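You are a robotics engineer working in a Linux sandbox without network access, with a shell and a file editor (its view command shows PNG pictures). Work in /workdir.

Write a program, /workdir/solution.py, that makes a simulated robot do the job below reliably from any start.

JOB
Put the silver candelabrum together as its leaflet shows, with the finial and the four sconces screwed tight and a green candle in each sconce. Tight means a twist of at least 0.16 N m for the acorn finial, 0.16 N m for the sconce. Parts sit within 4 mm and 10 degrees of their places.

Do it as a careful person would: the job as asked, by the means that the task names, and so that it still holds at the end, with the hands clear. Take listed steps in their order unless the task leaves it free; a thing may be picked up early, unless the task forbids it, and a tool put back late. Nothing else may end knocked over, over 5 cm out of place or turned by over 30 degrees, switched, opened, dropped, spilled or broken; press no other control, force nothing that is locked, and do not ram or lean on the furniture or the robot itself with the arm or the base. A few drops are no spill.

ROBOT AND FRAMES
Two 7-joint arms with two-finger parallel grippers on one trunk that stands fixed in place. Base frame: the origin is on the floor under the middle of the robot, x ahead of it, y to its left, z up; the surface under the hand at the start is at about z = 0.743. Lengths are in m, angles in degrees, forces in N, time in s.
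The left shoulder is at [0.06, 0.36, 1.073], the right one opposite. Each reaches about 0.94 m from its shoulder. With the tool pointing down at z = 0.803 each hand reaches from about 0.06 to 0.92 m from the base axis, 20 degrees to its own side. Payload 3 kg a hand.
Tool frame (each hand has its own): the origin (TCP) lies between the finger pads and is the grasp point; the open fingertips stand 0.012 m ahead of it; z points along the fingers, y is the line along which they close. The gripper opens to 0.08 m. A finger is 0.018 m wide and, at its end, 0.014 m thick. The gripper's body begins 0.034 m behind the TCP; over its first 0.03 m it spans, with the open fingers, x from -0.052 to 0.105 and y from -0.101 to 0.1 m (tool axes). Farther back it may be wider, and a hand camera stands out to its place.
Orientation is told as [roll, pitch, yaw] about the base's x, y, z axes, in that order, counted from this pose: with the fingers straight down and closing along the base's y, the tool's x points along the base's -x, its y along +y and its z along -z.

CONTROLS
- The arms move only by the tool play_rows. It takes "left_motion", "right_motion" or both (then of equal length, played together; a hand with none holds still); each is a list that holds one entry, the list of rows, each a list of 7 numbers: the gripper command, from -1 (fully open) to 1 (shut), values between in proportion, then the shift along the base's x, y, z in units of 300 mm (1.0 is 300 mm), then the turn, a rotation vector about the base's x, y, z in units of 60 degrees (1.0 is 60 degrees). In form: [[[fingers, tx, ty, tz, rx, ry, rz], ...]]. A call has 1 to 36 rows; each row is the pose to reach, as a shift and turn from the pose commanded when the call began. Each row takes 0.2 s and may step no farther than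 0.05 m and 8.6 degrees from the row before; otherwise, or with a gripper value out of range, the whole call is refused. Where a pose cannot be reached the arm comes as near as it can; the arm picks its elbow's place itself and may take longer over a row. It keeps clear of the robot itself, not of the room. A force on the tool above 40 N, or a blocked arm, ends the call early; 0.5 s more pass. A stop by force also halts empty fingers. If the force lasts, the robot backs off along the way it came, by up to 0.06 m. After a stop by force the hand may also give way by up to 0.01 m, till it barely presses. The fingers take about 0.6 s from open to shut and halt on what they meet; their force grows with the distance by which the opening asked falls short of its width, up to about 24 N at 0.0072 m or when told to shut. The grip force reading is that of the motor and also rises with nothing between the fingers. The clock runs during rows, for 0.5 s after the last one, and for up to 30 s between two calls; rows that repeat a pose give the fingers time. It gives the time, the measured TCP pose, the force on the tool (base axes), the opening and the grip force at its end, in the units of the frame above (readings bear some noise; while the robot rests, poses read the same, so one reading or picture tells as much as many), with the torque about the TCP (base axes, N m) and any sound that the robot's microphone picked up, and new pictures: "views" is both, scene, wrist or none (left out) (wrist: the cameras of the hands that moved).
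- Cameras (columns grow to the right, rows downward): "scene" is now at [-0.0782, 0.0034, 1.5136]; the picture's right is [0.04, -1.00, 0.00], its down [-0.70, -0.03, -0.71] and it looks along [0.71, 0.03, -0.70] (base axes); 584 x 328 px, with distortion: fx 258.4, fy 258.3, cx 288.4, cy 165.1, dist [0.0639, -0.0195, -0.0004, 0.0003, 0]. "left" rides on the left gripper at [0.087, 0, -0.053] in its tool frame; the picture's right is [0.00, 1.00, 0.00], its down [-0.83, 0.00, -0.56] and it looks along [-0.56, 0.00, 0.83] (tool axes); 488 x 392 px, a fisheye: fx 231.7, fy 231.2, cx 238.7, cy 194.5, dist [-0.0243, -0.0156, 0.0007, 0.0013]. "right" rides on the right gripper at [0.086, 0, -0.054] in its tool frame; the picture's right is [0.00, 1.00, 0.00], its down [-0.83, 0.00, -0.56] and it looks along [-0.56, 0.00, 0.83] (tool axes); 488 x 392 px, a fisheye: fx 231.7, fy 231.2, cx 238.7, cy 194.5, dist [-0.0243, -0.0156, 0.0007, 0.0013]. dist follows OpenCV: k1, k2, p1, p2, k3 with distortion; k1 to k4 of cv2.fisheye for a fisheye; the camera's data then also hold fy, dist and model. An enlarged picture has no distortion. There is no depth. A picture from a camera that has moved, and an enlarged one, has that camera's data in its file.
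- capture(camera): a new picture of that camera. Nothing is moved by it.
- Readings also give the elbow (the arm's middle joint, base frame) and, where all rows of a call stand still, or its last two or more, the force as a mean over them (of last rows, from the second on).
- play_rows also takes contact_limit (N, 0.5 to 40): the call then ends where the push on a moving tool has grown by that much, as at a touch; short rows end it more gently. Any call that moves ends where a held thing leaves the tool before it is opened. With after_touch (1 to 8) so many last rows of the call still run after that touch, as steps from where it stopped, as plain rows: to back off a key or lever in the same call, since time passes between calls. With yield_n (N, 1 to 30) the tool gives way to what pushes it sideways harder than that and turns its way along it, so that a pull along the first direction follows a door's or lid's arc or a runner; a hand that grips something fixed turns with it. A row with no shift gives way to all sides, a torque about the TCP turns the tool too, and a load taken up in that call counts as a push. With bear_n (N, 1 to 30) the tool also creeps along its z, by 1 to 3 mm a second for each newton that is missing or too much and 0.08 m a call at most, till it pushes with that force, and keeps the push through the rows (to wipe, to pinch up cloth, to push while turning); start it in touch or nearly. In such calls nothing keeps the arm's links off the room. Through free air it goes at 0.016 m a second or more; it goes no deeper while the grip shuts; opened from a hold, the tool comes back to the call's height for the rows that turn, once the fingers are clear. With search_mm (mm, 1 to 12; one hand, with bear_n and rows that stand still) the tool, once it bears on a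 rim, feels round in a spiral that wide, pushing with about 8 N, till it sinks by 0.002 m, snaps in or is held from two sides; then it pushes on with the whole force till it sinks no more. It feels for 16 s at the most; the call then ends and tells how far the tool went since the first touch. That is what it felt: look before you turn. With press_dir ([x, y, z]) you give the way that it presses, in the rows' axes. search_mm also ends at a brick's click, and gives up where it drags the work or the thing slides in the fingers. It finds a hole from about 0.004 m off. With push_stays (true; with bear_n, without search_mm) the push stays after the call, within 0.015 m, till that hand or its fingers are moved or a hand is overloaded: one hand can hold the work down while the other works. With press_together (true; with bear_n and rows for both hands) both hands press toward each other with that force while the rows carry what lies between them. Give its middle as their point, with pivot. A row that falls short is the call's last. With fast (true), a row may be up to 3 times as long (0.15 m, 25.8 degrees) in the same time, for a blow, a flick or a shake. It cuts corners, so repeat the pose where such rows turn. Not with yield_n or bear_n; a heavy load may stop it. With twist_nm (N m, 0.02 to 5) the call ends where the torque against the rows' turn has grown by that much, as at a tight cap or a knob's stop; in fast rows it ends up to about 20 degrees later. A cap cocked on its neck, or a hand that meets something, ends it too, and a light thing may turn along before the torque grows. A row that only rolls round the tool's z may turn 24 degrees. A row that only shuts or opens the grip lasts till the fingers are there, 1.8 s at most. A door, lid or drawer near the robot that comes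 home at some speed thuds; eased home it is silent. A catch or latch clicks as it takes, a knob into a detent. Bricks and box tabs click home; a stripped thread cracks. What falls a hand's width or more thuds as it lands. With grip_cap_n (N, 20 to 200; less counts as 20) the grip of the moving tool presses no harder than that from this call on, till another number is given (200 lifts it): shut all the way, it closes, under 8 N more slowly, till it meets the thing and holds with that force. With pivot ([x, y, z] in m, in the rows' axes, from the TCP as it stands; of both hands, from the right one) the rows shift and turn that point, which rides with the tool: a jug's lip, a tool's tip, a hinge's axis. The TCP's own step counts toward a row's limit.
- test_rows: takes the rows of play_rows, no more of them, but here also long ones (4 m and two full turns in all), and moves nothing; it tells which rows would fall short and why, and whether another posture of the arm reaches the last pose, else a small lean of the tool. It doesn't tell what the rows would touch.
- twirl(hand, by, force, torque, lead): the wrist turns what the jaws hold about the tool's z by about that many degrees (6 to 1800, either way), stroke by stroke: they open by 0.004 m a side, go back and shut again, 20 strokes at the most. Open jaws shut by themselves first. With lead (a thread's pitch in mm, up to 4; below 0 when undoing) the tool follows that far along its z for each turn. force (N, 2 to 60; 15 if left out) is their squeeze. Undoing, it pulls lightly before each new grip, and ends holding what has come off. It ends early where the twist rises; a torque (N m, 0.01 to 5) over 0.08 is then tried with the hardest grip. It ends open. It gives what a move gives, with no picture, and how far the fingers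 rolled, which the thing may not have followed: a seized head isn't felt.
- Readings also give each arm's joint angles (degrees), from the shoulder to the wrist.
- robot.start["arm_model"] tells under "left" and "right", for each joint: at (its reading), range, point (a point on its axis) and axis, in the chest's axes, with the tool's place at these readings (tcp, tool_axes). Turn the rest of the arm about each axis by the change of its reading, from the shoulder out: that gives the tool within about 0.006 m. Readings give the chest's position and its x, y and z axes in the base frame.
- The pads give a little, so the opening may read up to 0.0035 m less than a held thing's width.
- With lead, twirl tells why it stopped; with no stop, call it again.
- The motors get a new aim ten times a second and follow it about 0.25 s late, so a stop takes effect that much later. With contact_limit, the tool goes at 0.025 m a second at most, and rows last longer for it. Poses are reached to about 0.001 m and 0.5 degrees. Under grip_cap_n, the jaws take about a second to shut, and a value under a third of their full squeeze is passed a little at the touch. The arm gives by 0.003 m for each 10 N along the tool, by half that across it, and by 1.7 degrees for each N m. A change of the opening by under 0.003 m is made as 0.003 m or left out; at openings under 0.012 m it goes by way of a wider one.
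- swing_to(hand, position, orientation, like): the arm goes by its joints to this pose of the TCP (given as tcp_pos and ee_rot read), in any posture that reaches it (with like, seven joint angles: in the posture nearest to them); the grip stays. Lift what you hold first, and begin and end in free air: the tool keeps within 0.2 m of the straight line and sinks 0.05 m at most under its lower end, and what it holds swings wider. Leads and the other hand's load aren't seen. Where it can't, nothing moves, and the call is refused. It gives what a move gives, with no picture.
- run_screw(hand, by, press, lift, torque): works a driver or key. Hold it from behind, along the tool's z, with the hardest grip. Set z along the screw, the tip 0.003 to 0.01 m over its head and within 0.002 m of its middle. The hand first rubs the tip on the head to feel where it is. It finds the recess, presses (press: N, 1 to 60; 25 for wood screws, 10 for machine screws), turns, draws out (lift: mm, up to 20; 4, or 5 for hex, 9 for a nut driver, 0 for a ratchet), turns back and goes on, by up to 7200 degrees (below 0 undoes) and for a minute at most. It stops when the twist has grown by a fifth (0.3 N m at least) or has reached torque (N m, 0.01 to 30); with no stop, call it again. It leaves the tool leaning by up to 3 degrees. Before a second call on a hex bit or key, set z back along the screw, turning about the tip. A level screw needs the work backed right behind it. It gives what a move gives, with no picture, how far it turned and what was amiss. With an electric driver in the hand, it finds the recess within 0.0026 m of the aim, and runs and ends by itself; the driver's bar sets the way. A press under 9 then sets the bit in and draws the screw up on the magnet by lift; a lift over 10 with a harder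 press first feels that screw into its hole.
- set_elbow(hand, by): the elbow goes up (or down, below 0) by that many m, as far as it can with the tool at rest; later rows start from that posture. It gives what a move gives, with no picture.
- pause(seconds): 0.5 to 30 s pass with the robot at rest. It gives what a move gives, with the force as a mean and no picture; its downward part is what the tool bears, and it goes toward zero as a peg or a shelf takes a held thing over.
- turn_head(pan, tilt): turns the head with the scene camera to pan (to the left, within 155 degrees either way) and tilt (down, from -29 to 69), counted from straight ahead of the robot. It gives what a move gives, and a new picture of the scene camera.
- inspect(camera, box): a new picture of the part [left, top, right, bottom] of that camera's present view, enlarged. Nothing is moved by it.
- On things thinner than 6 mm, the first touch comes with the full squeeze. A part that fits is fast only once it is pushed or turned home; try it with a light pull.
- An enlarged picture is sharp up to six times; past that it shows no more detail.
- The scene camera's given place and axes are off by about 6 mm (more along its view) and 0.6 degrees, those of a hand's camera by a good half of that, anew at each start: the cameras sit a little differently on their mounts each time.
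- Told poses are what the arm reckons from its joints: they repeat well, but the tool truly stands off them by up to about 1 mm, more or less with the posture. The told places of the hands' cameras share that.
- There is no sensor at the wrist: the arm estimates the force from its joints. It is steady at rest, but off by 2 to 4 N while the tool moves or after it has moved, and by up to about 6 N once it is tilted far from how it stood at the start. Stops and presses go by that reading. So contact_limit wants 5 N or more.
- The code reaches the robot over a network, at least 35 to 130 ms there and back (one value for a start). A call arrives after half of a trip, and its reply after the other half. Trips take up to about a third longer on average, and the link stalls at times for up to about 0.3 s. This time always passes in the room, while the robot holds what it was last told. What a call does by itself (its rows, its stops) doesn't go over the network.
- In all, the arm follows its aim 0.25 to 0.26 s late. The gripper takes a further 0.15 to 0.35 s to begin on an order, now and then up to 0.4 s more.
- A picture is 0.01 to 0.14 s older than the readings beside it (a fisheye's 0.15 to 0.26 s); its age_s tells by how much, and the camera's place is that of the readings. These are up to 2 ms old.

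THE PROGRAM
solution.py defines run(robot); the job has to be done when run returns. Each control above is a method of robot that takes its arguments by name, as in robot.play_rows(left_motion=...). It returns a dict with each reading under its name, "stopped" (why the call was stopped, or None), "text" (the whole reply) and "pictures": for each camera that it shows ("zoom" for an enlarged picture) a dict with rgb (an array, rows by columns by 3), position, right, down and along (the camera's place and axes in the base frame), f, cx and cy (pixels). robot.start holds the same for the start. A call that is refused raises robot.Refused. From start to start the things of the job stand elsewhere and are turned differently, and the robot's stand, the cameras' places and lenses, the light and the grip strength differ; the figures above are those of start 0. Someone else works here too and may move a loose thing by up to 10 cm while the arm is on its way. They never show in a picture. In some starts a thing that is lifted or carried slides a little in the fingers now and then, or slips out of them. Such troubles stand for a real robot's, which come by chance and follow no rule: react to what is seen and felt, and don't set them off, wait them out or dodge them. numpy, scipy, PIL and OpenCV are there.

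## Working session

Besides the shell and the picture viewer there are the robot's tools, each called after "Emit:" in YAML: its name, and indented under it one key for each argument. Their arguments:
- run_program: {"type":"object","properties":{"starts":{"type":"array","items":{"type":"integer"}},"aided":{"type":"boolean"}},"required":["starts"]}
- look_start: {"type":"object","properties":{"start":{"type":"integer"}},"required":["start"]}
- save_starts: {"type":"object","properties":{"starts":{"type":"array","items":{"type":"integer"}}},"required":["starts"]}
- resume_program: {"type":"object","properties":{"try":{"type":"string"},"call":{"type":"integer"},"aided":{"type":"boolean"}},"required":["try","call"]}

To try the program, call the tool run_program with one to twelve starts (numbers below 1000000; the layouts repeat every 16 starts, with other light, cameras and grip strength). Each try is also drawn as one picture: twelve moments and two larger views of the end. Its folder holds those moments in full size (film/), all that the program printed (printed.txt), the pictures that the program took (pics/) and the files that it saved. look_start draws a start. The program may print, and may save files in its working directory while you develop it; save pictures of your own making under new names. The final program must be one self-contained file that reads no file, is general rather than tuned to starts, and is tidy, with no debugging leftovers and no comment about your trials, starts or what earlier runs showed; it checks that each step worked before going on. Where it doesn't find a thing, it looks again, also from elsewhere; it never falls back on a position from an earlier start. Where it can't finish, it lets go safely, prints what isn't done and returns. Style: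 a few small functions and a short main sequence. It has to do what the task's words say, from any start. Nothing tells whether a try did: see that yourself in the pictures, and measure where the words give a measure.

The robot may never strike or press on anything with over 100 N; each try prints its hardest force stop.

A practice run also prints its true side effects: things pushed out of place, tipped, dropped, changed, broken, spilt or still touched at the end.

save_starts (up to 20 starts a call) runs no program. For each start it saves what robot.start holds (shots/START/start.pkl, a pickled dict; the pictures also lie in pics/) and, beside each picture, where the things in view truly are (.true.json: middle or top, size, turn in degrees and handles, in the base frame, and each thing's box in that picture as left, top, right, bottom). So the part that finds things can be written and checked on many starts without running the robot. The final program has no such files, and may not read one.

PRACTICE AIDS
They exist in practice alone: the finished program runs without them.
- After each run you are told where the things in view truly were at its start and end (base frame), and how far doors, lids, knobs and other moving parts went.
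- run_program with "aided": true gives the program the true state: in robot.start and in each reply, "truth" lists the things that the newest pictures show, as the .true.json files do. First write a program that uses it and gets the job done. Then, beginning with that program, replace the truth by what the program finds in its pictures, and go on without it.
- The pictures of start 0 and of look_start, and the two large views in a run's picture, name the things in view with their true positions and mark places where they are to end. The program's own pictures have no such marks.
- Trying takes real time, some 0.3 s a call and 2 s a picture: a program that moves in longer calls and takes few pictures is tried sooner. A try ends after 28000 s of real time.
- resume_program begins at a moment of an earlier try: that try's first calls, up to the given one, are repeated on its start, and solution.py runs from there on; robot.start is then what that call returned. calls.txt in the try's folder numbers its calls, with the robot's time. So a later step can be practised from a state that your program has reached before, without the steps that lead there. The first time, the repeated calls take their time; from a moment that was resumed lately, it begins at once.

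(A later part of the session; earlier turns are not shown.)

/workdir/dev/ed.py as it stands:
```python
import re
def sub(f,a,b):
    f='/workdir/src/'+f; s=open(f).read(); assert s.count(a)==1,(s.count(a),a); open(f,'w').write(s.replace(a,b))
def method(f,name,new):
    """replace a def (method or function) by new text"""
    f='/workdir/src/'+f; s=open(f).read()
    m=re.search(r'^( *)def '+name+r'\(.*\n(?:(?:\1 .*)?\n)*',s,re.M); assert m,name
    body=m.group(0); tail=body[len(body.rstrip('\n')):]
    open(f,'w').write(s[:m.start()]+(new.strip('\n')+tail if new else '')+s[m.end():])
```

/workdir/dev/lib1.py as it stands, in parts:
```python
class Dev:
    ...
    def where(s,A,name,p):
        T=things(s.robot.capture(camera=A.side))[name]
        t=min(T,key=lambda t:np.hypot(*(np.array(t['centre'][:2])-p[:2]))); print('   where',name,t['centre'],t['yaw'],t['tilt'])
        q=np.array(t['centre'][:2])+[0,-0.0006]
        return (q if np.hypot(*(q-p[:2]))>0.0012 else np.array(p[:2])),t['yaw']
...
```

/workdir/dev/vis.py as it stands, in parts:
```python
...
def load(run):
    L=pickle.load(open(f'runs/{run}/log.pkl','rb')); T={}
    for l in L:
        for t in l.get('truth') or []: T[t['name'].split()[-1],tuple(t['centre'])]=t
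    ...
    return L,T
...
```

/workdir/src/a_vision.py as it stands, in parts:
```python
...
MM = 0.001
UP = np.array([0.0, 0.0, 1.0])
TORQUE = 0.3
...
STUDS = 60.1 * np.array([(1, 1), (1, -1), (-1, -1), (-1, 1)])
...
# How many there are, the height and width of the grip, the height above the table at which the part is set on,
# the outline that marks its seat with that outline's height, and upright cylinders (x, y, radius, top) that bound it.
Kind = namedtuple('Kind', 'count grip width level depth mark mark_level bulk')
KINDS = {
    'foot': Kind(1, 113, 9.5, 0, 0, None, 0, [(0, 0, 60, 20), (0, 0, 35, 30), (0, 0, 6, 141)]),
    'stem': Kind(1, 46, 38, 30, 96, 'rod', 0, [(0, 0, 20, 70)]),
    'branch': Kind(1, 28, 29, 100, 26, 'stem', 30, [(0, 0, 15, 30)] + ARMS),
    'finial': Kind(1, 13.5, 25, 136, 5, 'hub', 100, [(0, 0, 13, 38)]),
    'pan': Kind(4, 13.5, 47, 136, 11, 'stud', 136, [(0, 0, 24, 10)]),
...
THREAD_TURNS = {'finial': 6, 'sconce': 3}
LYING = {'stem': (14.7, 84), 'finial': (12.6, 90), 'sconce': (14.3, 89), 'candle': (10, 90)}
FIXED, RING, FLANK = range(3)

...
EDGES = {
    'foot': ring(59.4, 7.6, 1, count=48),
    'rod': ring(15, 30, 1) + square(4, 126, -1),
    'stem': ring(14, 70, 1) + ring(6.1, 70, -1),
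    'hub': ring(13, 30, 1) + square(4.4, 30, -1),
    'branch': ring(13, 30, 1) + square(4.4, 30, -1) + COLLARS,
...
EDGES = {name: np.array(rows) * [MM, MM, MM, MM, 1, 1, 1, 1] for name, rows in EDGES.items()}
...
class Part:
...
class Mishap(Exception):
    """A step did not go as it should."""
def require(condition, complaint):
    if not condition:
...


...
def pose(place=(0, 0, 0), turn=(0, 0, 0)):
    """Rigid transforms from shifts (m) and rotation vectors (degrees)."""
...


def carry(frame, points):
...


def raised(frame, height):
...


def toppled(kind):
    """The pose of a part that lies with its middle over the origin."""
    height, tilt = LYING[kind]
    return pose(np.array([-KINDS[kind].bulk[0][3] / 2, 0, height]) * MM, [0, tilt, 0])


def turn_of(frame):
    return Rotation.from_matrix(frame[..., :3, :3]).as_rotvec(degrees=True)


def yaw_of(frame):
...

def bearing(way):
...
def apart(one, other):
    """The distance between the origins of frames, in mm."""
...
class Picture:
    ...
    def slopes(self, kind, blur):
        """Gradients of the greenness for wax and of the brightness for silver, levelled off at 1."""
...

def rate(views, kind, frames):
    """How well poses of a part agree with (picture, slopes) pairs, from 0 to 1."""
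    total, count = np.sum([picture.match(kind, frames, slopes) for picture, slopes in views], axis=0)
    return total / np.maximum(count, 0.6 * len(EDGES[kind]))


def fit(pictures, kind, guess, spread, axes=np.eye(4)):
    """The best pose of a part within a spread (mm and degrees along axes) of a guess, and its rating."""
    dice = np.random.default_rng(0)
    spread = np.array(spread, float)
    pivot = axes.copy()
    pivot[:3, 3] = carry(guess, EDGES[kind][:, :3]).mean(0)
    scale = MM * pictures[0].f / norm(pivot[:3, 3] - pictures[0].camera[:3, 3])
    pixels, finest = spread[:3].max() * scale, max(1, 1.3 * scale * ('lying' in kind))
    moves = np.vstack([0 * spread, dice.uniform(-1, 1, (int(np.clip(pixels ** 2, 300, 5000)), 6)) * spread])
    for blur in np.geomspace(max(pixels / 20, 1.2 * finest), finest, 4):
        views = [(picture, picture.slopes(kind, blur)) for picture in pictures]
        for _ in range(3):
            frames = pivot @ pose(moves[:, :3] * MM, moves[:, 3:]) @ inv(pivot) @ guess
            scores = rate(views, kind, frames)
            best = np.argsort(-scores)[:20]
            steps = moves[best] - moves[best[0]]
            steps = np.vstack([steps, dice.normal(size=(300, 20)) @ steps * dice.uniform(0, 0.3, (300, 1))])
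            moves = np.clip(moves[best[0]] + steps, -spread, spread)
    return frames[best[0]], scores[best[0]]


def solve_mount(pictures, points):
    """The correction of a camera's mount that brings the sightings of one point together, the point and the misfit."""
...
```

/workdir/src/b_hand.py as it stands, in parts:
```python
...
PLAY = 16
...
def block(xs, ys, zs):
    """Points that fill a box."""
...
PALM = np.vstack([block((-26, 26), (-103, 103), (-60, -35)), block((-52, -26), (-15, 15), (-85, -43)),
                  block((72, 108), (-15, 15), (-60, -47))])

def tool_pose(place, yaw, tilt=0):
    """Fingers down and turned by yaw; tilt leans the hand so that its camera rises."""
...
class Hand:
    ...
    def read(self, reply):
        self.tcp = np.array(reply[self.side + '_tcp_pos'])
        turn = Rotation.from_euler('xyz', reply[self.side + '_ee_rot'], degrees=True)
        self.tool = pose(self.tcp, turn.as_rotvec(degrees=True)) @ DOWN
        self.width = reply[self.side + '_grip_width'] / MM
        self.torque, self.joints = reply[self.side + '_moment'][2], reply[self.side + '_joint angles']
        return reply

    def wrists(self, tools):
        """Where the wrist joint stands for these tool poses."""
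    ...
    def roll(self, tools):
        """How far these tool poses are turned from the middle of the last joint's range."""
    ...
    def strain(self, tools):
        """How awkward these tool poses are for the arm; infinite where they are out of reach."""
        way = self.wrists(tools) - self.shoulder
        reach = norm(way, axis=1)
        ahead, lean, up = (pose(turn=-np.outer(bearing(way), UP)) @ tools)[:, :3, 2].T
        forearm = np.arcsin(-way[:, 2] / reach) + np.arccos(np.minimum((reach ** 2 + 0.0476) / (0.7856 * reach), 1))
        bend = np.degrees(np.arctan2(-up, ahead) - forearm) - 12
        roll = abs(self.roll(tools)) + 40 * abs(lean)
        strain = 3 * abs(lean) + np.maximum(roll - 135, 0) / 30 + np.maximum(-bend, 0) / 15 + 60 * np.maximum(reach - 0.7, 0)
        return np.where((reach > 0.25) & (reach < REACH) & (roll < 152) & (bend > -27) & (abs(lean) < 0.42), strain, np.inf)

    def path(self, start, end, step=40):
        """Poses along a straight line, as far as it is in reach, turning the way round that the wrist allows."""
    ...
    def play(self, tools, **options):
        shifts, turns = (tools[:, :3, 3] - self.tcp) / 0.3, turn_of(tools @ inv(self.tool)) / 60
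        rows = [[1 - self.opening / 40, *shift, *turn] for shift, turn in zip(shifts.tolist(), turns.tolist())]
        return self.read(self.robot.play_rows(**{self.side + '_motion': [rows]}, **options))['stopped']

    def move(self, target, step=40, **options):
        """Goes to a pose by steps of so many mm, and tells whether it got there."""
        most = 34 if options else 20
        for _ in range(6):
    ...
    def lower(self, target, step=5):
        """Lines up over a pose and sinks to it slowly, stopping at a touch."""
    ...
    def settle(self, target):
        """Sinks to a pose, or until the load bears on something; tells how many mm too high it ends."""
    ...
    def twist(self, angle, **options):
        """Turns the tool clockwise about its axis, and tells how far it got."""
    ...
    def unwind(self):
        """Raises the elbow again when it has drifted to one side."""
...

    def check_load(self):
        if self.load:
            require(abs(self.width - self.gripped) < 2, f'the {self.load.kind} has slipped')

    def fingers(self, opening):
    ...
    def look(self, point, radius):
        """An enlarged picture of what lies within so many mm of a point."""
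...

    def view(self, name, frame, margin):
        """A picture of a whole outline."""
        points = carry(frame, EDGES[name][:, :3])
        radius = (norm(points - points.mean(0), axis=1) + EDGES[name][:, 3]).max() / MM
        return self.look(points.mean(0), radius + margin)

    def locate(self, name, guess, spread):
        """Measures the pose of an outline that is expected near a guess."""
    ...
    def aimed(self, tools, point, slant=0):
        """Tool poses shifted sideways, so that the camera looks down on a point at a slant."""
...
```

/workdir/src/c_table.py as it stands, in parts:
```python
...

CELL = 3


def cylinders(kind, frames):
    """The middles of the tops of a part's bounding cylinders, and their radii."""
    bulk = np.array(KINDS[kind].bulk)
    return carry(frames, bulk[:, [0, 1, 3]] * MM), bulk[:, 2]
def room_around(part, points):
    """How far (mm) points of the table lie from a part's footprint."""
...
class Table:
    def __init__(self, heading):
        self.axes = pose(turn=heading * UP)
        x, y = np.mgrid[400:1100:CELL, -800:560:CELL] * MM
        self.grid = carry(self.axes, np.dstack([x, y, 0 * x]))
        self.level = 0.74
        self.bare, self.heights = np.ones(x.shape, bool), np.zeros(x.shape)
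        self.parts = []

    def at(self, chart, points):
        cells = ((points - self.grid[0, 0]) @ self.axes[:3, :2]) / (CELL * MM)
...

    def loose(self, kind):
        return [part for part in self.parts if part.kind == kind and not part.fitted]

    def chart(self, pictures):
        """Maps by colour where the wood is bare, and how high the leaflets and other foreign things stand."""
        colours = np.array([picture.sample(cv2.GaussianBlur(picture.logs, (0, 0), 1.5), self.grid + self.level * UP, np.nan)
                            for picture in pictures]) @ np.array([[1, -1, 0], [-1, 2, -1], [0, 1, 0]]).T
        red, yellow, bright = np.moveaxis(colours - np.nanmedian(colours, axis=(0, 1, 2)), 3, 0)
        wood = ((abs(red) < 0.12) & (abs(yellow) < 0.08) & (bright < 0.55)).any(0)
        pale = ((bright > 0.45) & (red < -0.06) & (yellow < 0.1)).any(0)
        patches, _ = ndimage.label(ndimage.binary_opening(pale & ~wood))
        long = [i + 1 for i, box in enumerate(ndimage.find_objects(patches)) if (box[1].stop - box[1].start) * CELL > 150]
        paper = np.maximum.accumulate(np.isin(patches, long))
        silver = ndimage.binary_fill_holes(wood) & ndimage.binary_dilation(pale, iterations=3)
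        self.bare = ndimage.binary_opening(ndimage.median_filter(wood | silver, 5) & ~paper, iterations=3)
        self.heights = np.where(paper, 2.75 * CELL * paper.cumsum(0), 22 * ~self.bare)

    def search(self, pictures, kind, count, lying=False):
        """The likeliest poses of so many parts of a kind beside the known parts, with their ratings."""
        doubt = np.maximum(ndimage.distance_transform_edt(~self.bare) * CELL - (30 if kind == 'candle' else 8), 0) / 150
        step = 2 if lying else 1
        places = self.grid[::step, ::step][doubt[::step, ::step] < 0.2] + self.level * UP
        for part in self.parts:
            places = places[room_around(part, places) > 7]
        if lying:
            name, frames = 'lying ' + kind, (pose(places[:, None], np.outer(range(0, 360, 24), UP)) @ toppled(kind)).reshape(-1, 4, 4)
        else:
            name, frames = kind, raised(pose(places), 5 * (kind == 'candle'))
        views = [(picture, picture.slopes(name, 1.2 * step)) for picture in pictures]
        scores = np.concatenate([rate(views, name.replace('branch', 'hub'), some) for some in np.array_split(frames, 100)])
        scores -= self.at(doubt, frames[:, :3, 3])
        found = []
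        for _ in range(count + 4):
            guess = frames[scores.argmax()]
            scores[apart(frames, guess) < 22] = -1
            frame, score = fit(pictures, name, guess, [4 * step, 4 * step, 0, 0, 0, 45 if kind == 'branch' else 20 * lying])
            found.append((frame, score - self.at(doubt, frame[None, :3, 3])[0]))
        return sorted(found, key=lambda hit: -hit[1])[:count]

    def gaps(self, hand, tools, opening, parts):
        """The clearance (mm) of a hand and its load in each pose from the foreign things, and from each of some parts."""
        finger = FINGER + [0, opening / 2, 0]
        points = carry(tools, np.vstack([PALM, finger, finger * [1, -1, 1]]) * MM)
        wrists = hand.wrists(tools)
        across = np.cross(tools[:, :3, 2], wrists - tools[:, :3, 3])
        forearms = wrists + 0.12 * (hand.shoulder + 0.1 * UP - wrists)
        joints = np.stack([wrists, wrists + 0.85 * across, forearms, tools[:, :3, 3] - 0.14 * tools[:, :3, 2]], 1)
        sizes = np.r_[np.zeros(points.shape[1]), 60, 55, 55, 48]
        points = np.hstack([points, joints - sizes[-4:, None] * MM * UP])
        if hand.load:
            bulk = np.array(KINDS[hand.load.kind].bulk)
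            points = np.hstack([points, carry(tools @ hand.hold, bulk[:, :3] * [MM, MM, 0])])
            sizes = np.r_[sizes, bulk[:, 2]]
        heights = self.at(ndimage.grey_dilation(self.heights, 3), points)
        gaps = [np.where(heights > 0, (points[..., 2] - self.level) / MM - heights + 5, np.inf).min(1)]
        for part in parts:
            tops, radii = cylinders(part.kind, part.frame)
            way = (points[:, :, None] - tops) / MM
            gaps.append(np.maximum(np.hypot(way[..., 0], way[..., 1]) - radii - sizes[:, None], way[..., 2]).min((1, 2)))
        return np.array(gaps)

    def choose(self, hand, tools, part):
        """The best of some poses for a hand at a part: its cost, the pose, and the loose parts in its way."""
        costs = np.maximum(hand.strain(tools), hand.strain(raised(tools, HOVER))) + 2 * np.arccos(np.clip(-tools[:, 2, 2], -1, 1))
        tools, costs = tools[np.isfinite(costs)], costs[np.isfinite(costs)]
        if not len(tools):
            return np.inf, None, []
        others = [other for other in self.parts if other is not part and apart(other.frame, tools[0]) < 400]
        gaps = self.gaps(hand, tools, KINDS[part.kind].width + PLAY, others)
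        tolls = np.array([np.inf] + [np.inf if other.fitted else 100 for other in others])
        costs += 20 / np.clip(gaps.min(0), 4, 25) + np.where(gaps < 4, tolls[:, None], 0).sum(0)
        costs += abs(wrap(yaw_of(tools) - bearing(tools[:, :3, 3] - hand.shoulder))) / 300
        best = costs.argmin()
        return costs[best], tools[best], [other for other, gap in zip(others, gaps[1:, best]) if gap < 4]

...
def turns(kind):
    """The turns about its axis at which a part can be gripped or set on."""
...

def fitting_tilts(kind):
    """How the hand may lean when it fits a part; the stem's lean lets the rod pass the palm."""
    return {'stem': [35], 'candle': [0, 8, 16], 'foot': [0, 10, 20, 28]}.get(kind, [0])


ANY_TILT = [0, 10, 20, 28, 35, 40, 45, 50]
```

View /workdir/tmp/a.png

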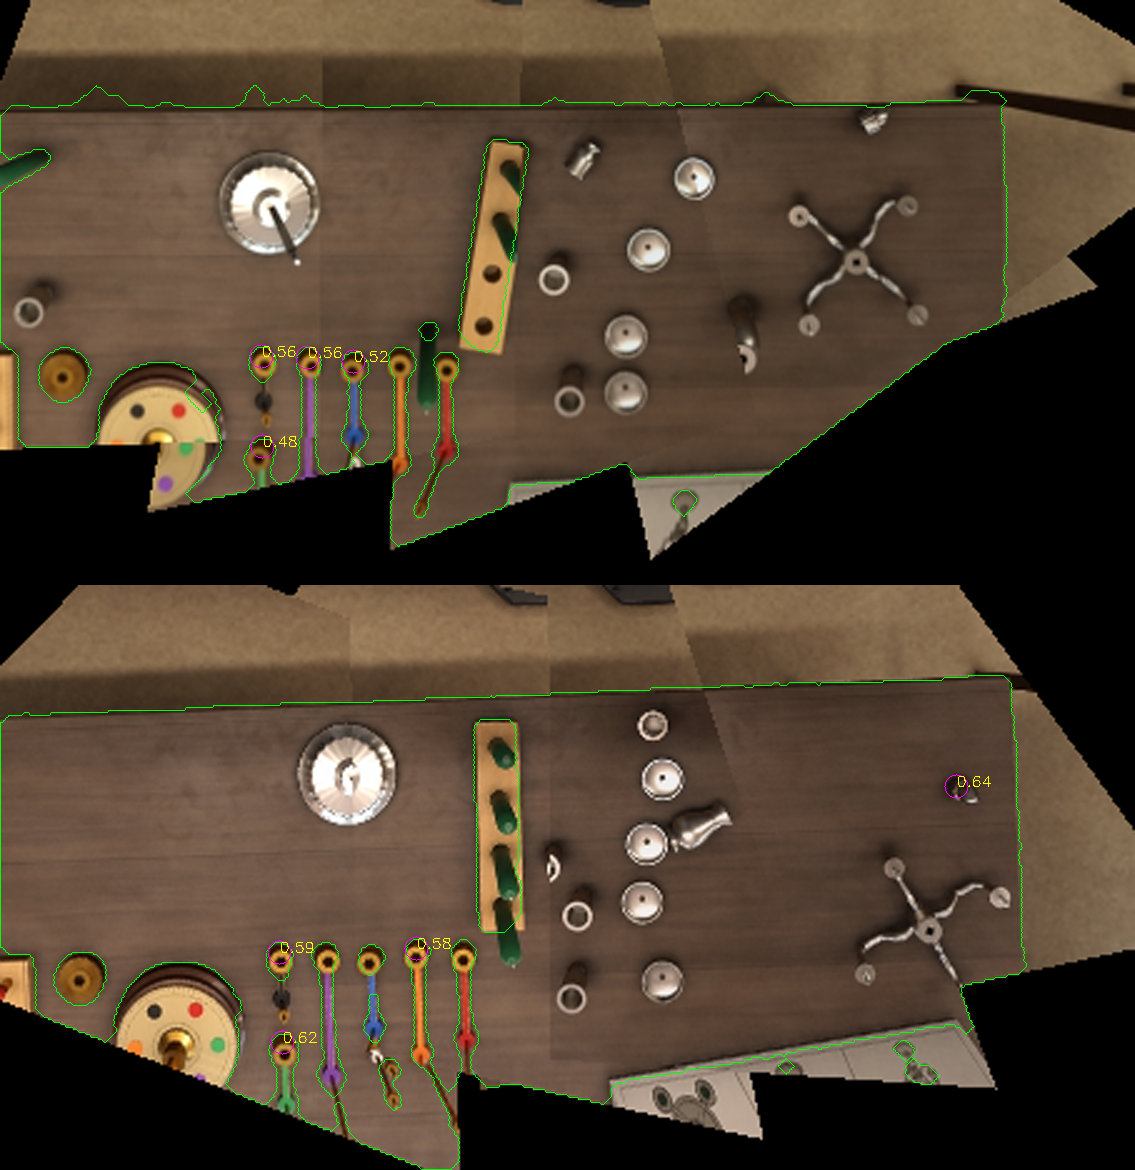

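```bash
cd /workdir && cp -r src tmp/src_016 && cat > tmp/e.py <<'EOF'
import sys,re; sys.path.insert(0,'dev')
from ed import *
sub('a_vision.py',"LYING = {'stem': (14.7, 84), 'finial': (12.6, 90), 'sconce': (14.3, 89), 'candle': (10, 90)}\n",
"""# A toppled part: the height of its base's middle, its tilt, and the lean from which it rights itself.
LYING = {'stem': (14.7, 84, 12), 'finial': (12.6, 90, 20), 'sconce': (14.3, 89, 15), 'candle': (10, 90, 4)}
""")
sub('a_vision.py','height, tilt = LYING','height, tilt, _ = LYING')
sub('a_vision.py','''def turn_of(''','''def lies(frame):
    return bool(np.any(frame[..., 2, 2] < 0.8))


def turn_of(''')
sub('a_vision.py','np.clip(pixels ** 2, 300, 5000)','np.clip(pixels ** 2 * (1 + spread[5] / 20), 300, 8000)')
sub('a_vision.py','''guess, spread, axes=np.eye(4)):
    """The best pose of a part within a spread (mm and degrees along axes) of a guess, and its rating."""
''','''guess, across, up=0, turn=0):
    """The best pose of a part within so many mm across and up and degrees of turn from a guess, and its rating."""
''')
sub('a_vision.py','''    spread = np.array(spread, float)
    pivot = axes.copy()
    pivot[:3, 3] = carry(guess, EDGES[kind][:, :3]).mean(0)
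''','''    spread = np.array([across, across, up, 0, 0, turn], float)
    pivot = pose(middle_of(kind, guess))
''')
sub('a_vision.py','''def rate(''','''def middle_of(name, frames):
    return carry(frames, EDGES[name][:, :3].mean(0)[None])[..., 0, :]


def rate(''')
sub('b_hand.py','block((72, 108), (-15, 15), (-60, -47))','block((72, 105), (-15, 15), (-54, -41))')
sub('b_hand.py','abs(lean) < 0.42','abs(lean) < 0.45')
method('b_hand.py','locate','')
sub('b_hand.py','''        return reply
''','''        self.stopped = reply.get('stopped') or ''
        return reply
''')
sub('b_hand.py',"""        return self.read(self.robot.play_rows(**{self.side + '_motion': [rows]}, **options))['stopped']
""","""        self.read(self.robot.play_rows(**{self.side + '_motion': [rows]}, **options))
        if self.load and (abs(self.width - self.gripped) > 2 or 'left the tool' in self.stopped):
            raise Mishap(f'the {self.load.kind} has slipped')
        return self.stopped
""")
method('b_hand.py','check_load','')
method('b_hand.py','view','''
    def view(self, name, frame, margin):
        """A picture of a whole outline."""
        points = EDGES[name]
        radius = (norm(points[:, :3] - points[:, :3].mean(0), axis=1) + points[:, 3]).max() / MM
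        return self.look(middle_of(name, frame), radius + margin)
''')
method('b_hand.py','fingers','''
    def close(self, part):
        self.opening = 0.0
        self.play(self.tool[None])
        if abs(self.width - KINDS[part.kind].width) > 3:
            self.open(part)
            raise Mishap(f'the fingers missed the {part.kind}')

    def open(self, part):
        self.opening, self.load = KINDS[part.kind].width + PLAY, None
        self.play(self.tool[None])
''')

method('c_table.py','cylinders','''
def cylinders(kind, frames, end=1):
    """The upright cylinders that bound a part: the middles of their tops (end 0: their bottoms), and their radii."""
    x, y, radii, top = np.array(KINDS[kind].bulk, float).T
    if lies(frames) and kind in LYING:
        return carry(frames, np.outer([0.1, 0.5, 0.9], top * MM * UP)) + (2 * end - 1) * radii * MM * UP, np.repeat(radii, 3)
    return carry(frames, np.column_stack([x, y, end * top]) * MM), radii
''')
sub('c_table.py','''        self.parts = []
''','''        self.parts = []
        self.dice, self.whim = np.random.default_rng(0), 0
''')
sub('c_table.py','''        self.bare = ndimage.binary_opening(ndimage.median_filter(wood | silver, 5)''','''        wax = ndimage.binary_dilation(np.fmin.reduce(yellow) > 0.8, iterations=2)
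        self.bare = ndimage.binary_opening(ndimage.median_filter(wood | silver | wax, 5)''')
sub('c_table.py','''    def loose(''','''    def inland(self, points):
        """How far (mm) points lie inside the bare wood."""
        return self.at(CELL * ndimage.distance_transform_edt(np.pad(self.bare, 1))[1:-1, 1:-1], points)

    def loose(''')
method('c_table.py','search','''
    def search(self, pictures, kind, count, lying=False):
        """The likeliest poses of so many parts of a kind beside the known parts, with their ratings."""
        name, step, racked = 'lying ' * lying + kind, 1 + lying, kind == 'candle' and not lying
        places = self.grid[::step, ::step][ndimage.binary_dilation(self.bare, iterations=15)[::step, ::step]] + self.level * UP
        for part in self.parts:
            places = places[room_around(part, places) > 7]
        frames = pose(places + 5 * MM * racked * UP)
        if lying:
            frames = (frames[:, None] @ pose(turn=np.outer(range(0, 360, 24), UP)) @ toppled(kind)).reshape(-1, 4, 4)
        doubts = 0.25 * np.maximum(1 - self.inland(middle_of(name, frames)) / 10, 0) * (not racked)
        views = [(picture, picture.slopes(name, 1.2 * step)) for picture in pictures]
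        scores = np.concatenate([rate(views, name.replace('branch', 'hub'), some) for some in np.array_split(frames, 100)])
        found = []
        for _ in range(count + 4):
            best = (scores - doubts).argmax()
            scores[apart(frames, frames[best]) < 22] = -1
            frame, score = fit(pictures, name, frames[best], 4 * step, turn=45 if kind == 'branch' else 20 * lying)
            found.append((frame, score - doubts[best]))
        return sorted(found, key=lambda hit: -hit[1])[:count]

    def find_parts(self, pictures):
        """Adds the missing parts: first those that plainly stand there, then the best guesses, standing or lying."""
        def missing(kind):
            return KINDS[kind].count - sum(part.kind == kind for part in self.parts)

        order = ('foot', 'pan', 'sconce', 'branch', 'stem', 'candle', 'finial')
        for kind in filter(missing, order):
            sure = {'foot': 0.4, 'candle': 0.65}.get(kind, 0.55)
            self.parts += [Part(kind, frame) for frame, score in self.search(pictures, kind, missing(kind)) if score > sure]
        for kind in order:
            for _ in range(missing(kind)):
                hits = [self.search(pictures, kind, 1, lying)[0] for lying in {False, kind in LYING}]
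                frame, score = max(hits, key=lambda hit: hit[1])
                if score < 0.4:
                    break
                self.parts.append(Part(kind, frame))
''')
sub('c_table.py','''            bulk = np.array(KINDS[hand.load.kind].bulk)
            points = np.hstack([points, carry(tools @ hand.hold, bulk[:, :3] * [MM, MM, 0])])
            sizes = np.r_[sizes, bulk[:, 2]]
''','''            bottoms, radii = cylinders(hand.load.kind, tools @ hand.hold, 0)
            points, sizes = np.hstack([points, bottoms]), np.r_[sizes, radii]
''')
sub('c_table.py','''        best = costs.argmin()
''','''        best = (costs + self.whim * self.dice.random(len(costs))).argmin()
''')
method('c_table.py','grip','''
    def grip(self, hand, part, final, frame=None):
        """The best way to take a part where it is or might be; a final grip serves to fit it, or to right it if it lies."""
        frame = part.frame if frame is None else frame
        yaws, tilts = turns(part.kind), FITTING_TILTS.get(part.kind, [0]) if final else ANY_TILT
        if lies(frame):
            yaws, tilts = ([180], [RIGHTING_TILT]) if final else ([0, 180], [-24, -12] + ANY_TILT)
        yaws, tilts = np.reshape(np.meshgrid(yaw_of(frame) + yaws, tilts), (2, -1))
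        tools = tool_pose(carry(frame, KINDS[part.kind].grip * MM * UP[None]), yaws, tilts)
        lowest = 1.5 + 12 * np.cos(np.radians(tilts)) + 9 * abs(np.sin(np.radians(tilts)))
        tools[:, 2, 3] = np.maximum(tools[:, 2, 3], self.level + lowest * MM)
        tools[tilts > 40, :2, 3] -= 5 * MM * tools[tilts > 40, :2, 2]
        return self.choose(hand, tools, part)
''')
method('c_table.py','spots','''
    def spots(self, part, attitude):
        """Poses for a part on bare wood, with the room (mm) that each leaves around it."""
        places, yaws = self.dice.choice(self.grid[self.bare], 40000), self.dice.uniform(0, 360, 40000)
        frames = pose(places + self.level * UP, np.outer(yaws, UP)) @ attitude
        return frames, self.room(part, frames)

    def room(self, part, frames):
        tops, radii = cylinders(part.kind, frames)
        low, high = (2.5, 0.7) if part.kind == 'foot' else (1.3, 1)
        rooms = [high * (room_around(other, tops) - radii - 70 * other.fitted) for other in self.parts if other is not part]
        return np.min([low * (self.inland(tops) - radii), *rooms], axis=(0, 2))
''')
method('c_table.py','fitting_tilts','')
sub('c_table.py','ANY_TILT = [0, 10, 20, 28, 35, 40, 45, 50]\n','')
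sub('c_table.py','CELL = 3\n','''CELL = 3
ANY_TILT = [0, 10, 20, 28, 35, 40, 45, 50]
RIGHTING_TILT = -26
# The stem is held aslant, so that the rod passes the palm.
FITTING_TILTS = {'stem': [35], 'candle': [0, 8, 16], 'foot': [0, 10, 20, 28]}
''')
s=open('src/c_table.py').read().rstrip('\n')+'\n'; open('src/c_table.py','w').write(s)
EOF
python3 tmp/e.py
cat > src/d_job.py <<'EOF'


# ---------------------------------------------------------------- the job

HOVER = 85
STROKE = 135
STATIONS = [(-0.5, -10), (-0.22, 0), (0.0, 8), (0.17, 24)]
SIGHTINGS = [(-125, 0, 0, 270), (-110, 0, 40, 170), (-60, 0, 0, 170), (-45, 35, 35, 170),
             (40, 0, 0, 270), (60, 0, 40, 170), (115, 0, 0, 170), (130, 25, 25, 170)]


class Job:
    def __init__(self, robot):
        self.robot = robot
        self.hands = self.left, self.right = Hand(robot, 'left'), Hand(robot, 'right')
        self.table = Table(robot.start['head pan, tilt'][0])
        self.foot = self.newest = None
        self.surveys = self.tries = self.thread = 0

    def travel(self, hand, target):
        """Takes a hand up, across at a safe height, and down to a pose."""
        offset = target @ inv(hand.tool)
        if norm((target - hand.tool)[:2, 3]) < 8 * MM and norm(turn_of(offset)) < 8 and target[2, 3] < hand.tcp[2]:
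            return hand.lower(target)
        others = [part for part in self.table.parts if part is not hand.load]
        for level in self.table.level + np.arange(50 if hand.load else 170, 420, 15) * MM:
            ends = [raised(end, max(level - end[2, 3], 0) / MM) for end in (hand.tool, target)]
            if self.table.gaps(hand, hand.path(*ends, 20), hand.opening, others).min() > (28 if hand.load else 18):
                break
        for end in ends:
            if not np.allclose(end, hand.tool, atol=MM):
                hand.move(end, 25 if hand.load else 40)
                require(not hand.stopped, f'the {hand.side} hand was stopped on its way')
            if not hand.load:
                hand.unwind()
        return ends[1][2, 3] < target[2, 3] + MM or hand.lower(target)

    def give_way(self, hand):
        """Takes the other hand out of this one's way."""
        other = self.left if hand is self.right else self.right
        if apart(other.tool, other.rest) > 10:
            self.travel(other, other.rest)

    def sight(self, hand, views, name, guess, across, up=0, turn=0):
        """The pose of an outline near a guess, from the first of some tool poses that shows it; None if none does."""
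        for view in views:
            self.travel(hand, view)
            frame, score = fit([hand.view(name, guess, across + 8)], name, guess, across, up if hand.calibrated else 10, turn)
            if score > 0.4:
                return frame
        return None

    def calibrate(self, hand, pan):
        """Finds how a hand's camera sits on its mount by looking at a pan from all round; gives the table's level."""
        middle = middle_of('pan', pan)
        depth = middle[2] - pan[2, 3]
        pictures, points = [], []
        for yaw, tilt, slant, above in SIGHTINGS:
            tool = tool_pose([0, 0, self.table.level + above * MM], bearing(middle - hand.shoulder) - 45 * hand.sign + yaw, tilt)
            self.travel(hand, hand.aimed(tool, middle, slant - tilt))
            pictures.append(hand.view('pan', pan, 25))
            pan, score = fit(pictures[-1:], 'pan', pan, 22, 22)
            require(score > 0.4, 'the pan is not seen where it is expected')
            points.append(middle_of('pan', pan))
        fix, middle, misfit = solve_mount(pictures, np.array(points))
        require(misfit < 1.2, f'the views of the {hand.side} camera disagree')
        hand.fix, hand.calibrated = fix, True
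        return middle[2] - depth

    def overview(self):
        """Pictures of the whole table, each time from somewhat different places."""
        self.give_way(self.right)
        shift = [0, -1, 1][self.surveys % 3]
        self.surveys += 1
        pictures = []
        for side, yaw in STATIONS:
            tool = self.table.axes @ tool_pose([0.6 - 0.3 * max(side, 0) - 0.02 * shift, side - 0.04 * abs(shift), 1.1], yaw + 12 * shift)
            self.travel(self.right, tool)
            if self.right.opening < 80:
                self.right.opening = 80
                self.right.play(self.right.tool[None])
            pictures.append(self.right.look(carry(tool, np.array([[-0.03, 0, 0.36]]))[0], 230))
        return pictures

    def survey(self):
        """Finds all the parts that are not yet fitted, and follows the foot if it has been moved."""
        table, pictures = self.table, self.overview()
        fitted, table.parts = [part for part in table.parts if part.fitted], []
        if not self.right.calibrated:
            pans = [frame for picture in pictures[1:3] for frame, score in table.search([picture], 'pan', 3) if score > 0.4]
            require(pans, 'no pan is seen')
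            table.level = self.calibrate(self.right, min(pans, key=self.right.stretch))
            for picture in pictures:
                picture.camera = picture.told @ self.right.fix
        table.chart(pictures)
        if fitted:
            (frame, score), = table.search(pictures, 'foot', 1)
            table.parts = fitted
            frames = pose((frame if score > 0.3 else self.foot.frame)[:3, 3], turn_of(self.foot.frame) + np.outer(range(-45, 45), UP))
            scores = [rate([(picture, picture.slopes(part.kind, 2)) for picture in pictures], part.kind, frames @ inv(self.foot.frame) @ part.frame)
                      for part in fitted]
            self.follow(frames[np.sum(scores, 0).argmax()])
        table.find_parts(pictures)

    def follow(self, frame):
        """Notes that the foot, and all that is on it, now stands at a frame."""
        change = frame @ inv(self.foot.frame)
        for part in self.table.parts:
            if part.fitted:
                part.frame = change @ part.frame

    def approach(self, part, hands, final, clearing):
        """Brings the best of some hands over a part, moving others out of its way; gives the hand and its grip."""
        for _ in range(8):
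            (cost, tool, blockers), hand = min(((self.table.grip(hand, part, final), hand) for hand in hands),
                                               key=lambda way: way[0][0] + 2 * (way[1] is self.left))
            require(cost < (np.inf if clearing else 100), f'there is no way to grip the {part.kind}')
            if blockers:
                self.set_aside(self.pick(blockers[0], self.hands, False, False), shun=hand.wrists(tool[None])[0])
                continue
            self.give_way(hand)
            hand.opening = KINDS[part.kind].width + PLAY
            name, hover, before = 'lying ' * lies(part.frame) + part.kind, raised(tool, HOVER), part.frame
            views = [hover, hand.aimed(hover, middle_of(name, before))][::-1 if lies(before) else 1]
            seen = self.sight(hand, views, name, before, 12, turn=180 if lies(before) else 15 * (name == 'branch'))
            require(seen is not None, f'the {part.kind} is not seen where it is expected')
            if hand.calibrated:
                part.frame = seen
            if apart(before, part.frame) < 5 and norm(turn_of(inv(before) @ seen)) < 12:
                return hand, part.frame @ inv(before) @ tool
        raise Mishap(f'the {part.kind} does not stay in its place')

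    def pick(self, part, hands, final, clearing=True):
        hand, tool = self.approach(part, hands, final, clearing)
        require(self.travel(hand, raised(tool, 6)) and hand.lower(tool, 2), f'the hand met something over the {part.kind}')
        hand.close(part)
        hand.load, hand.hold, hand.gripped = part, inv(hand.tool) @ part.frame, hand.width
        hand.hold[1, 3] = 0
        hand.move(raised(hand.tool, 25), 8)
        return hand

    def find_spot(self, hand, attitude, shun, for_work):
        """Where to set the load down: in the open, away from a point, and if possible handy for the right hand."""
        part = hand.load
        frames, room = self.table.spots(part, attitude)
        places, tools = frames[:, :3, 3], frames @ inv(hand.hold)
        reach = norm((places - self.right.shoulder)[:, :2], axis=1)
        merit = np.where(room > 8, np.minimum(room, 150 if for_work else 60), -np.inf) - 0.05 * apart(frames, hand.tool)
        merit -= 1500 * np.maximum(abs(reach - 0.55) - (0.02 if for_work else 0.2), 0)
        merit -= 30 * hand.strain(tools) + 0.3 * abs(hand.roll(tools) - hand.roll(hand.tool))
        if shun is not None:
            merit -= 200 * (norm((places - shun)[:, :2], axis=1) < 0.22)
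        elif lies(attitude):
            merit -= 30 * np.minimum(self.right.strain(tool_pose(places, yaw_of(frames) + 180, RIGHTING_TILT)), 9)
        possible = []
        for i in np.argsort(-merit)[:300]:
            if merit[i] > -np.inf and self.table.choose(hand, tools[i:i + 1], part)[0] < 8:
                if self.table.grip(self.right, part, True, frames[i])[0] < 6:
                    return frames[i]
                possible.append(frames[i])
        require(possible, f'there is no room to set the {part.kind} down')
        return possible[0]

    def set_down(self, hand, frame):
        part = hand.load
        self.travel(hand, raised(frame, 24) @ inv(hand.hold))
        hand.settle(frame @ inv(hand.hold))
        hand.open(part)
        part.frame = frame
        hand.move(raised(hand.tool, HOVER), 20)

    def set_aside(self, hand, shun=None, for_work=False):
        """Puts the load down in a free place, standing or lying as it is held."""
        attitude = toppled(hand.load.kind) if lies(hand.tool @ hand.hold) else pose()
        self.set_down(hand, self.find_spot(hand, attitude, shun, for_work))

    def stand_up(self, hand):
        """Sets a lying load on the rim of its base, so steeply that it tips upright when it is let go."""
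        rim, _, lean = LYING[hand.load.kind]
        hand.hold = hand.hold @ pose([rim * MM, 0, 0], [0, -lean, 0]) @ pose([-rim * MM, 0, 0])
        self.set_down(hand, self.find_spot(hand, pose(), None, False))

    def fetch(self, kind):
        """Takes the handiest loose part of a kind in the right hand, after bringing it near and upright if need be."""
        require(self.table.loose(kind), f'no {kind} is found')
        part = min(self.table.loose(kind), key=lambda part: 20 * lies(part.frame) + min(self.table.grip(hand, part, False)[0] for hand in self.hands))
        for _ in range(5):
            if self.table.grip(self.right, part, True)[0] > 8:
                self.set_aside(self.pick(part, self.hands, False))
            elif lies(part.frame):
                self.stand_up(self.pick(part, [self.right], True))
            else:
                return self.pick(part, [self.right], True)
        raise Mishap(f'the {kind} cannot be brought within reach')

    def place_foot(self):
        """Carries the foot to where the right hand has room to work on it."""
        hand = self.fetch('foot')
        foot = hand.load
        self.set_aside(hand, for_work=True)
        seen = self.sight(hand, [hand.tool, raised(hand.aimed(hand.tool, foot.frame[:3, 3]), 60)], 'foot', foot.frame, 12)
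        require(seen is not None, 'the foot does not stand where it was put')
        self.foot, foot.frame, foot.fitted = foot, seen, True

    def find_seat(self, hand, stud):
        """Measures from straight above where the load belongs."""
        kind = KINDS[hand.load.kind]
        mark = self.foot.frame @ pose(np.array([*stud, kind.mark_level]) * MM)
        seats = mark @ pose((kind.level - kind.mark_level) * MM * UP, np.outer(turns(hand.load.kind), UP))
        top = max(cylinders(part.kind, part.frame)[0][:, 2].max() for part in self.table.parts if part.fitted)
        tools = seats @ inv(hand.hold)
        views = hand.aimed(raised(tools, (top - seats[0, 2, 3]) / MM + 30), mark[:3, 3])
        costs = hand.strain(tools) + hand.strain(views) + abs(hand.roll(tools) + 45) / 200
        best = (costs + self.table.whim * self.table.dice.random(len(costs))).argmin()
        require(costs[best] < np.inf, 'the foot is out of reach')
        seen = self.sight(hand, [views[best], hand.aimed(views[best], mark[:3, 3], 8)], kind.mark, mark, 15, turn=45 * (kind.mark == 'rod'))
        require(seen is not None, f'the {kind.mark} is not seen where it is expected')
        if not any(stud):
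            self.follow(seen @ inv(mark) @ self.foot.frame)
        return pose((seen - mark)[:3, 3]) @ seats[best]

    def insert(self, hand, seat):
        """Lowers the load on to its seat; it is on when it gets well past the height at which it could catch."""
        part = hand.load
        tool, depth = seat @ inv(hand.hold), KINDS[part.kind].depth
        hand.lower(raised(tool, depth + 20))
        require(hand.settle(tool) < max(depth - 5, 3), f'the {part.kind} does not go on')
        part.frame = seat
        return part

    def seated(self, kind, seat):
        """Looks with the empty hand whether a part of this kind is in a seat; gives its pose or None."""
        hand = self.right
        hover = raised(tool_pose(seat[:3, 3], bearing(seat[:3, 3] - hand.shoulder)), KINDS[kind].grip + HOVER)
        views = [hover, hand.aimed(hover, middle_of(kind, seat))][::-1 if kind == 'stem' else 1]
        return self.sight(hand, views[:1 if kind == 'finial' else 2], kind, seat, 4, 2, 8 * (kind == 'branch'))

    def mount(self, kind, stud):
        """Sets a part on its seat, unless one has already slipped into it; a threaded part stays in the fingers."""
        hand = self.right
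        seat = self.foot.frame @ pose(np.array([*stud, KINDS[kind].level]) * MM)
        part = Part(kind, self.seated(kind, seat) if self.tries else None)
        if part.frame is None:
            self.fetch(kind)
            part = self.insert(hand, self.find_seat(hand, stud))
            if kind not in THREAD_TURNS:
                hand.open(part)
                hand.move(raised(hand.tool, HOVER), 20)
                require(self.seated(kind, part.frame) is not None, f'the {kind} is not in its seat')
        else:
            self.table.parts.append(part)
        hand.load, part.fitted = None, True
        self.newest, self.thread = part, 360 * THREAD_TURNS.get(kind, 0) - 30

    def tighten(self):
        """Runs the newest part down its thread in long strokes, then turns on in small steps until it resists firmly."""
        hand, part, felt = self.right, self.newest, [0, 0, 0, 0]
        if self.tries:
            _, tool = self.approach(part, [hand], True, False)
            require(self.travel(hand, tool), f'the hand met something over the {part.kind}')
            hand.close(part)
        while np.mean(felt[-3:]) - np.clip(np.median(felt[:-3]), -0.1, 0.1) < TORQUE:
            require(self.thread > -400 * (self.tries + 1), f'the {part.kind} does not tighten')
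            if hand.roll(hand.tool) < 10 - STROKE:
                hand.open(part)
                hand.twist(hand.roll(hand.tool) - STROKE)
                hand.close(part)
            stroke = min(self.thread, hand.roll(hand.tool) + STROKE)
            turned = hand.twist(stroke, twist_nm=0.45) if stroke > 5 and felt[-1] < 0.25 else hand.twist(5)
            part.frame, self.thread = raised(part.frame, -turned / 360), self.thread - turned
            felt.append(hand.torque)
        hand.open(part)
        hand.move(raised(hand.tool, HOVER), 20)
        require(self.thread < 200, f'the {part.kind} jams on its thread')

    def empty_hands(self):
        """Sets down what the hands still hold, straight below if there is room, and opens them."""
        for hand in self.hands:
            if hand.opening == 0:
                hand.read(self.robot.pause(seconds=1))
                hand.gripped = hand.width
                if not hand.load or hand.width < 4:
                    hand.open(hand.load or self.newest)
                    continue
                held = hand.tool @ hand.hold
                below = pose([*held[:2, 3], self.table.level], yaw_of(held) * UP)
                if not lies(held) and self.table.room(hand.load, below[None]) > 2 and self.table.choose(hand, below[None] @ inv(hand.hold), hand.load)[0] < 100:
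                    self.set_down(hand, below)
                else:
                    self.set_aside(hand)

    def attempt(self, step, *details):
        """Tries a step until it works, looking the table over before each new try."""
        for self.tries in range(8):
            self.table.whim = 0.3 * self.tries
            try:
                if self.tries or not self.right.calibrated:
                    self.empty_hands()
                    self.survey()
                step(*details)
                return True
            except (Mishap, self.robot.Refused) as mishap:
                print('Setback:', mishap)
        return False

    def fit_part(self, kind, stud):
        return self.attempt(self.mount, kind, stud) and (kind not in THREAD_TURNS or self.attempt(self.tighten))

    def withdraw(self):
        self.empty_hands()
        for hand in self.hands:
            self.give_way(hand)


def run(robot):
    job = Job(robot)
    steps = [(kind, (0, 0)) for kind in ('stem', 'branch', 'finial')]
    steps += [(kind, stud) for kind in ('pan', 'sconce', 'candle') for stud in STUDS]
    if job.attempt(job.place_foot):
        while steps and job.fit_part(*steps[0]):
            steps.pop(0)
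    job.attempt(job.withdraw)
    print('Not fitted: ' + ', '.join(kind for kind, _ in steps) if steps else 'The candelabrum is complete.')
EOF
cat dev/fake.py
```

```text
from vis import *
from lay import layout
from numpy.linalg import norm,inv
import os
class Rob:
    class Refused(Exception): pass
def play(s,tools,**o):
    s.tool=tools[-1].copy(); s.tcp=s.tool[:3,3]; s.width=s.opening or s.expect
    r=norm(s.wrists(tools)-s.shoulder,axis=1)
    if r.max()>.72 or r.min()<.23: print(f'[{s.side} reach {r.min():.3f} {r.max():.3f} {s.tcp.round(2)}]',end=' ')
V.Hand.play=play; V.Hand.expect=0; V.Hand.locate=lambda s,n,g,sp,*a:g; V.Hand.measure_hold=lambda s:None; V.Hand.look=lambda *a:None
V.Job.tighten=lambda *a:True
ap=V.Job.approach
def approach(s,part,*a):
    h,t=ap(s,part,*a); h.expect=V.KINDS[part.kind].width
    g=s.table.gaps(h,t[None],h.opening,[p for p in s.table.parts if p is not part]).min()
    print(f"{h.side[0].upper()}:{part.kind}(y{V.wrap(V.yaw_of(t)-V.bearing(t[:3,3]-h.shoulder)):.0f} t{np.degrees(np.arccos(min(1,-t[2,2]))):.0f} g{g:.0f})",end=' ')
    return h,t
V.Job.approach=approach
fs=V.Job.find_spot
def find_spot(s,*a):
    f=fs(s,*a); print('->',f[:2,3].round(2),end=' '); return f
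V.Job.find_spot=find_spot
for n in eval(sys.argv[1]):
    r=Rob(); r.start=pickle.load(open(f'shots/{n}/start.pkl','rb'))
    def survey(s):
        s.overview()
        if s.table.parts: return
        s.left.calibrated=s.right.calibrated=True; tb=s.table; tb.bare,tb.heights=pickle.load(open(f'tmp/map{n}.pkl','rb'))
        for t in layout(n):
            k=t['name'].split()[-1]; tb.parts.append(V.Part(k,pose([*t['centre'][:2],.74+.005*(k=='candle')],[0,0,t['yaw']])))
    V.Job.survey=survey; t=time.time(); print('\n==',n); V.run(r); print(round(time.time()-t))
```

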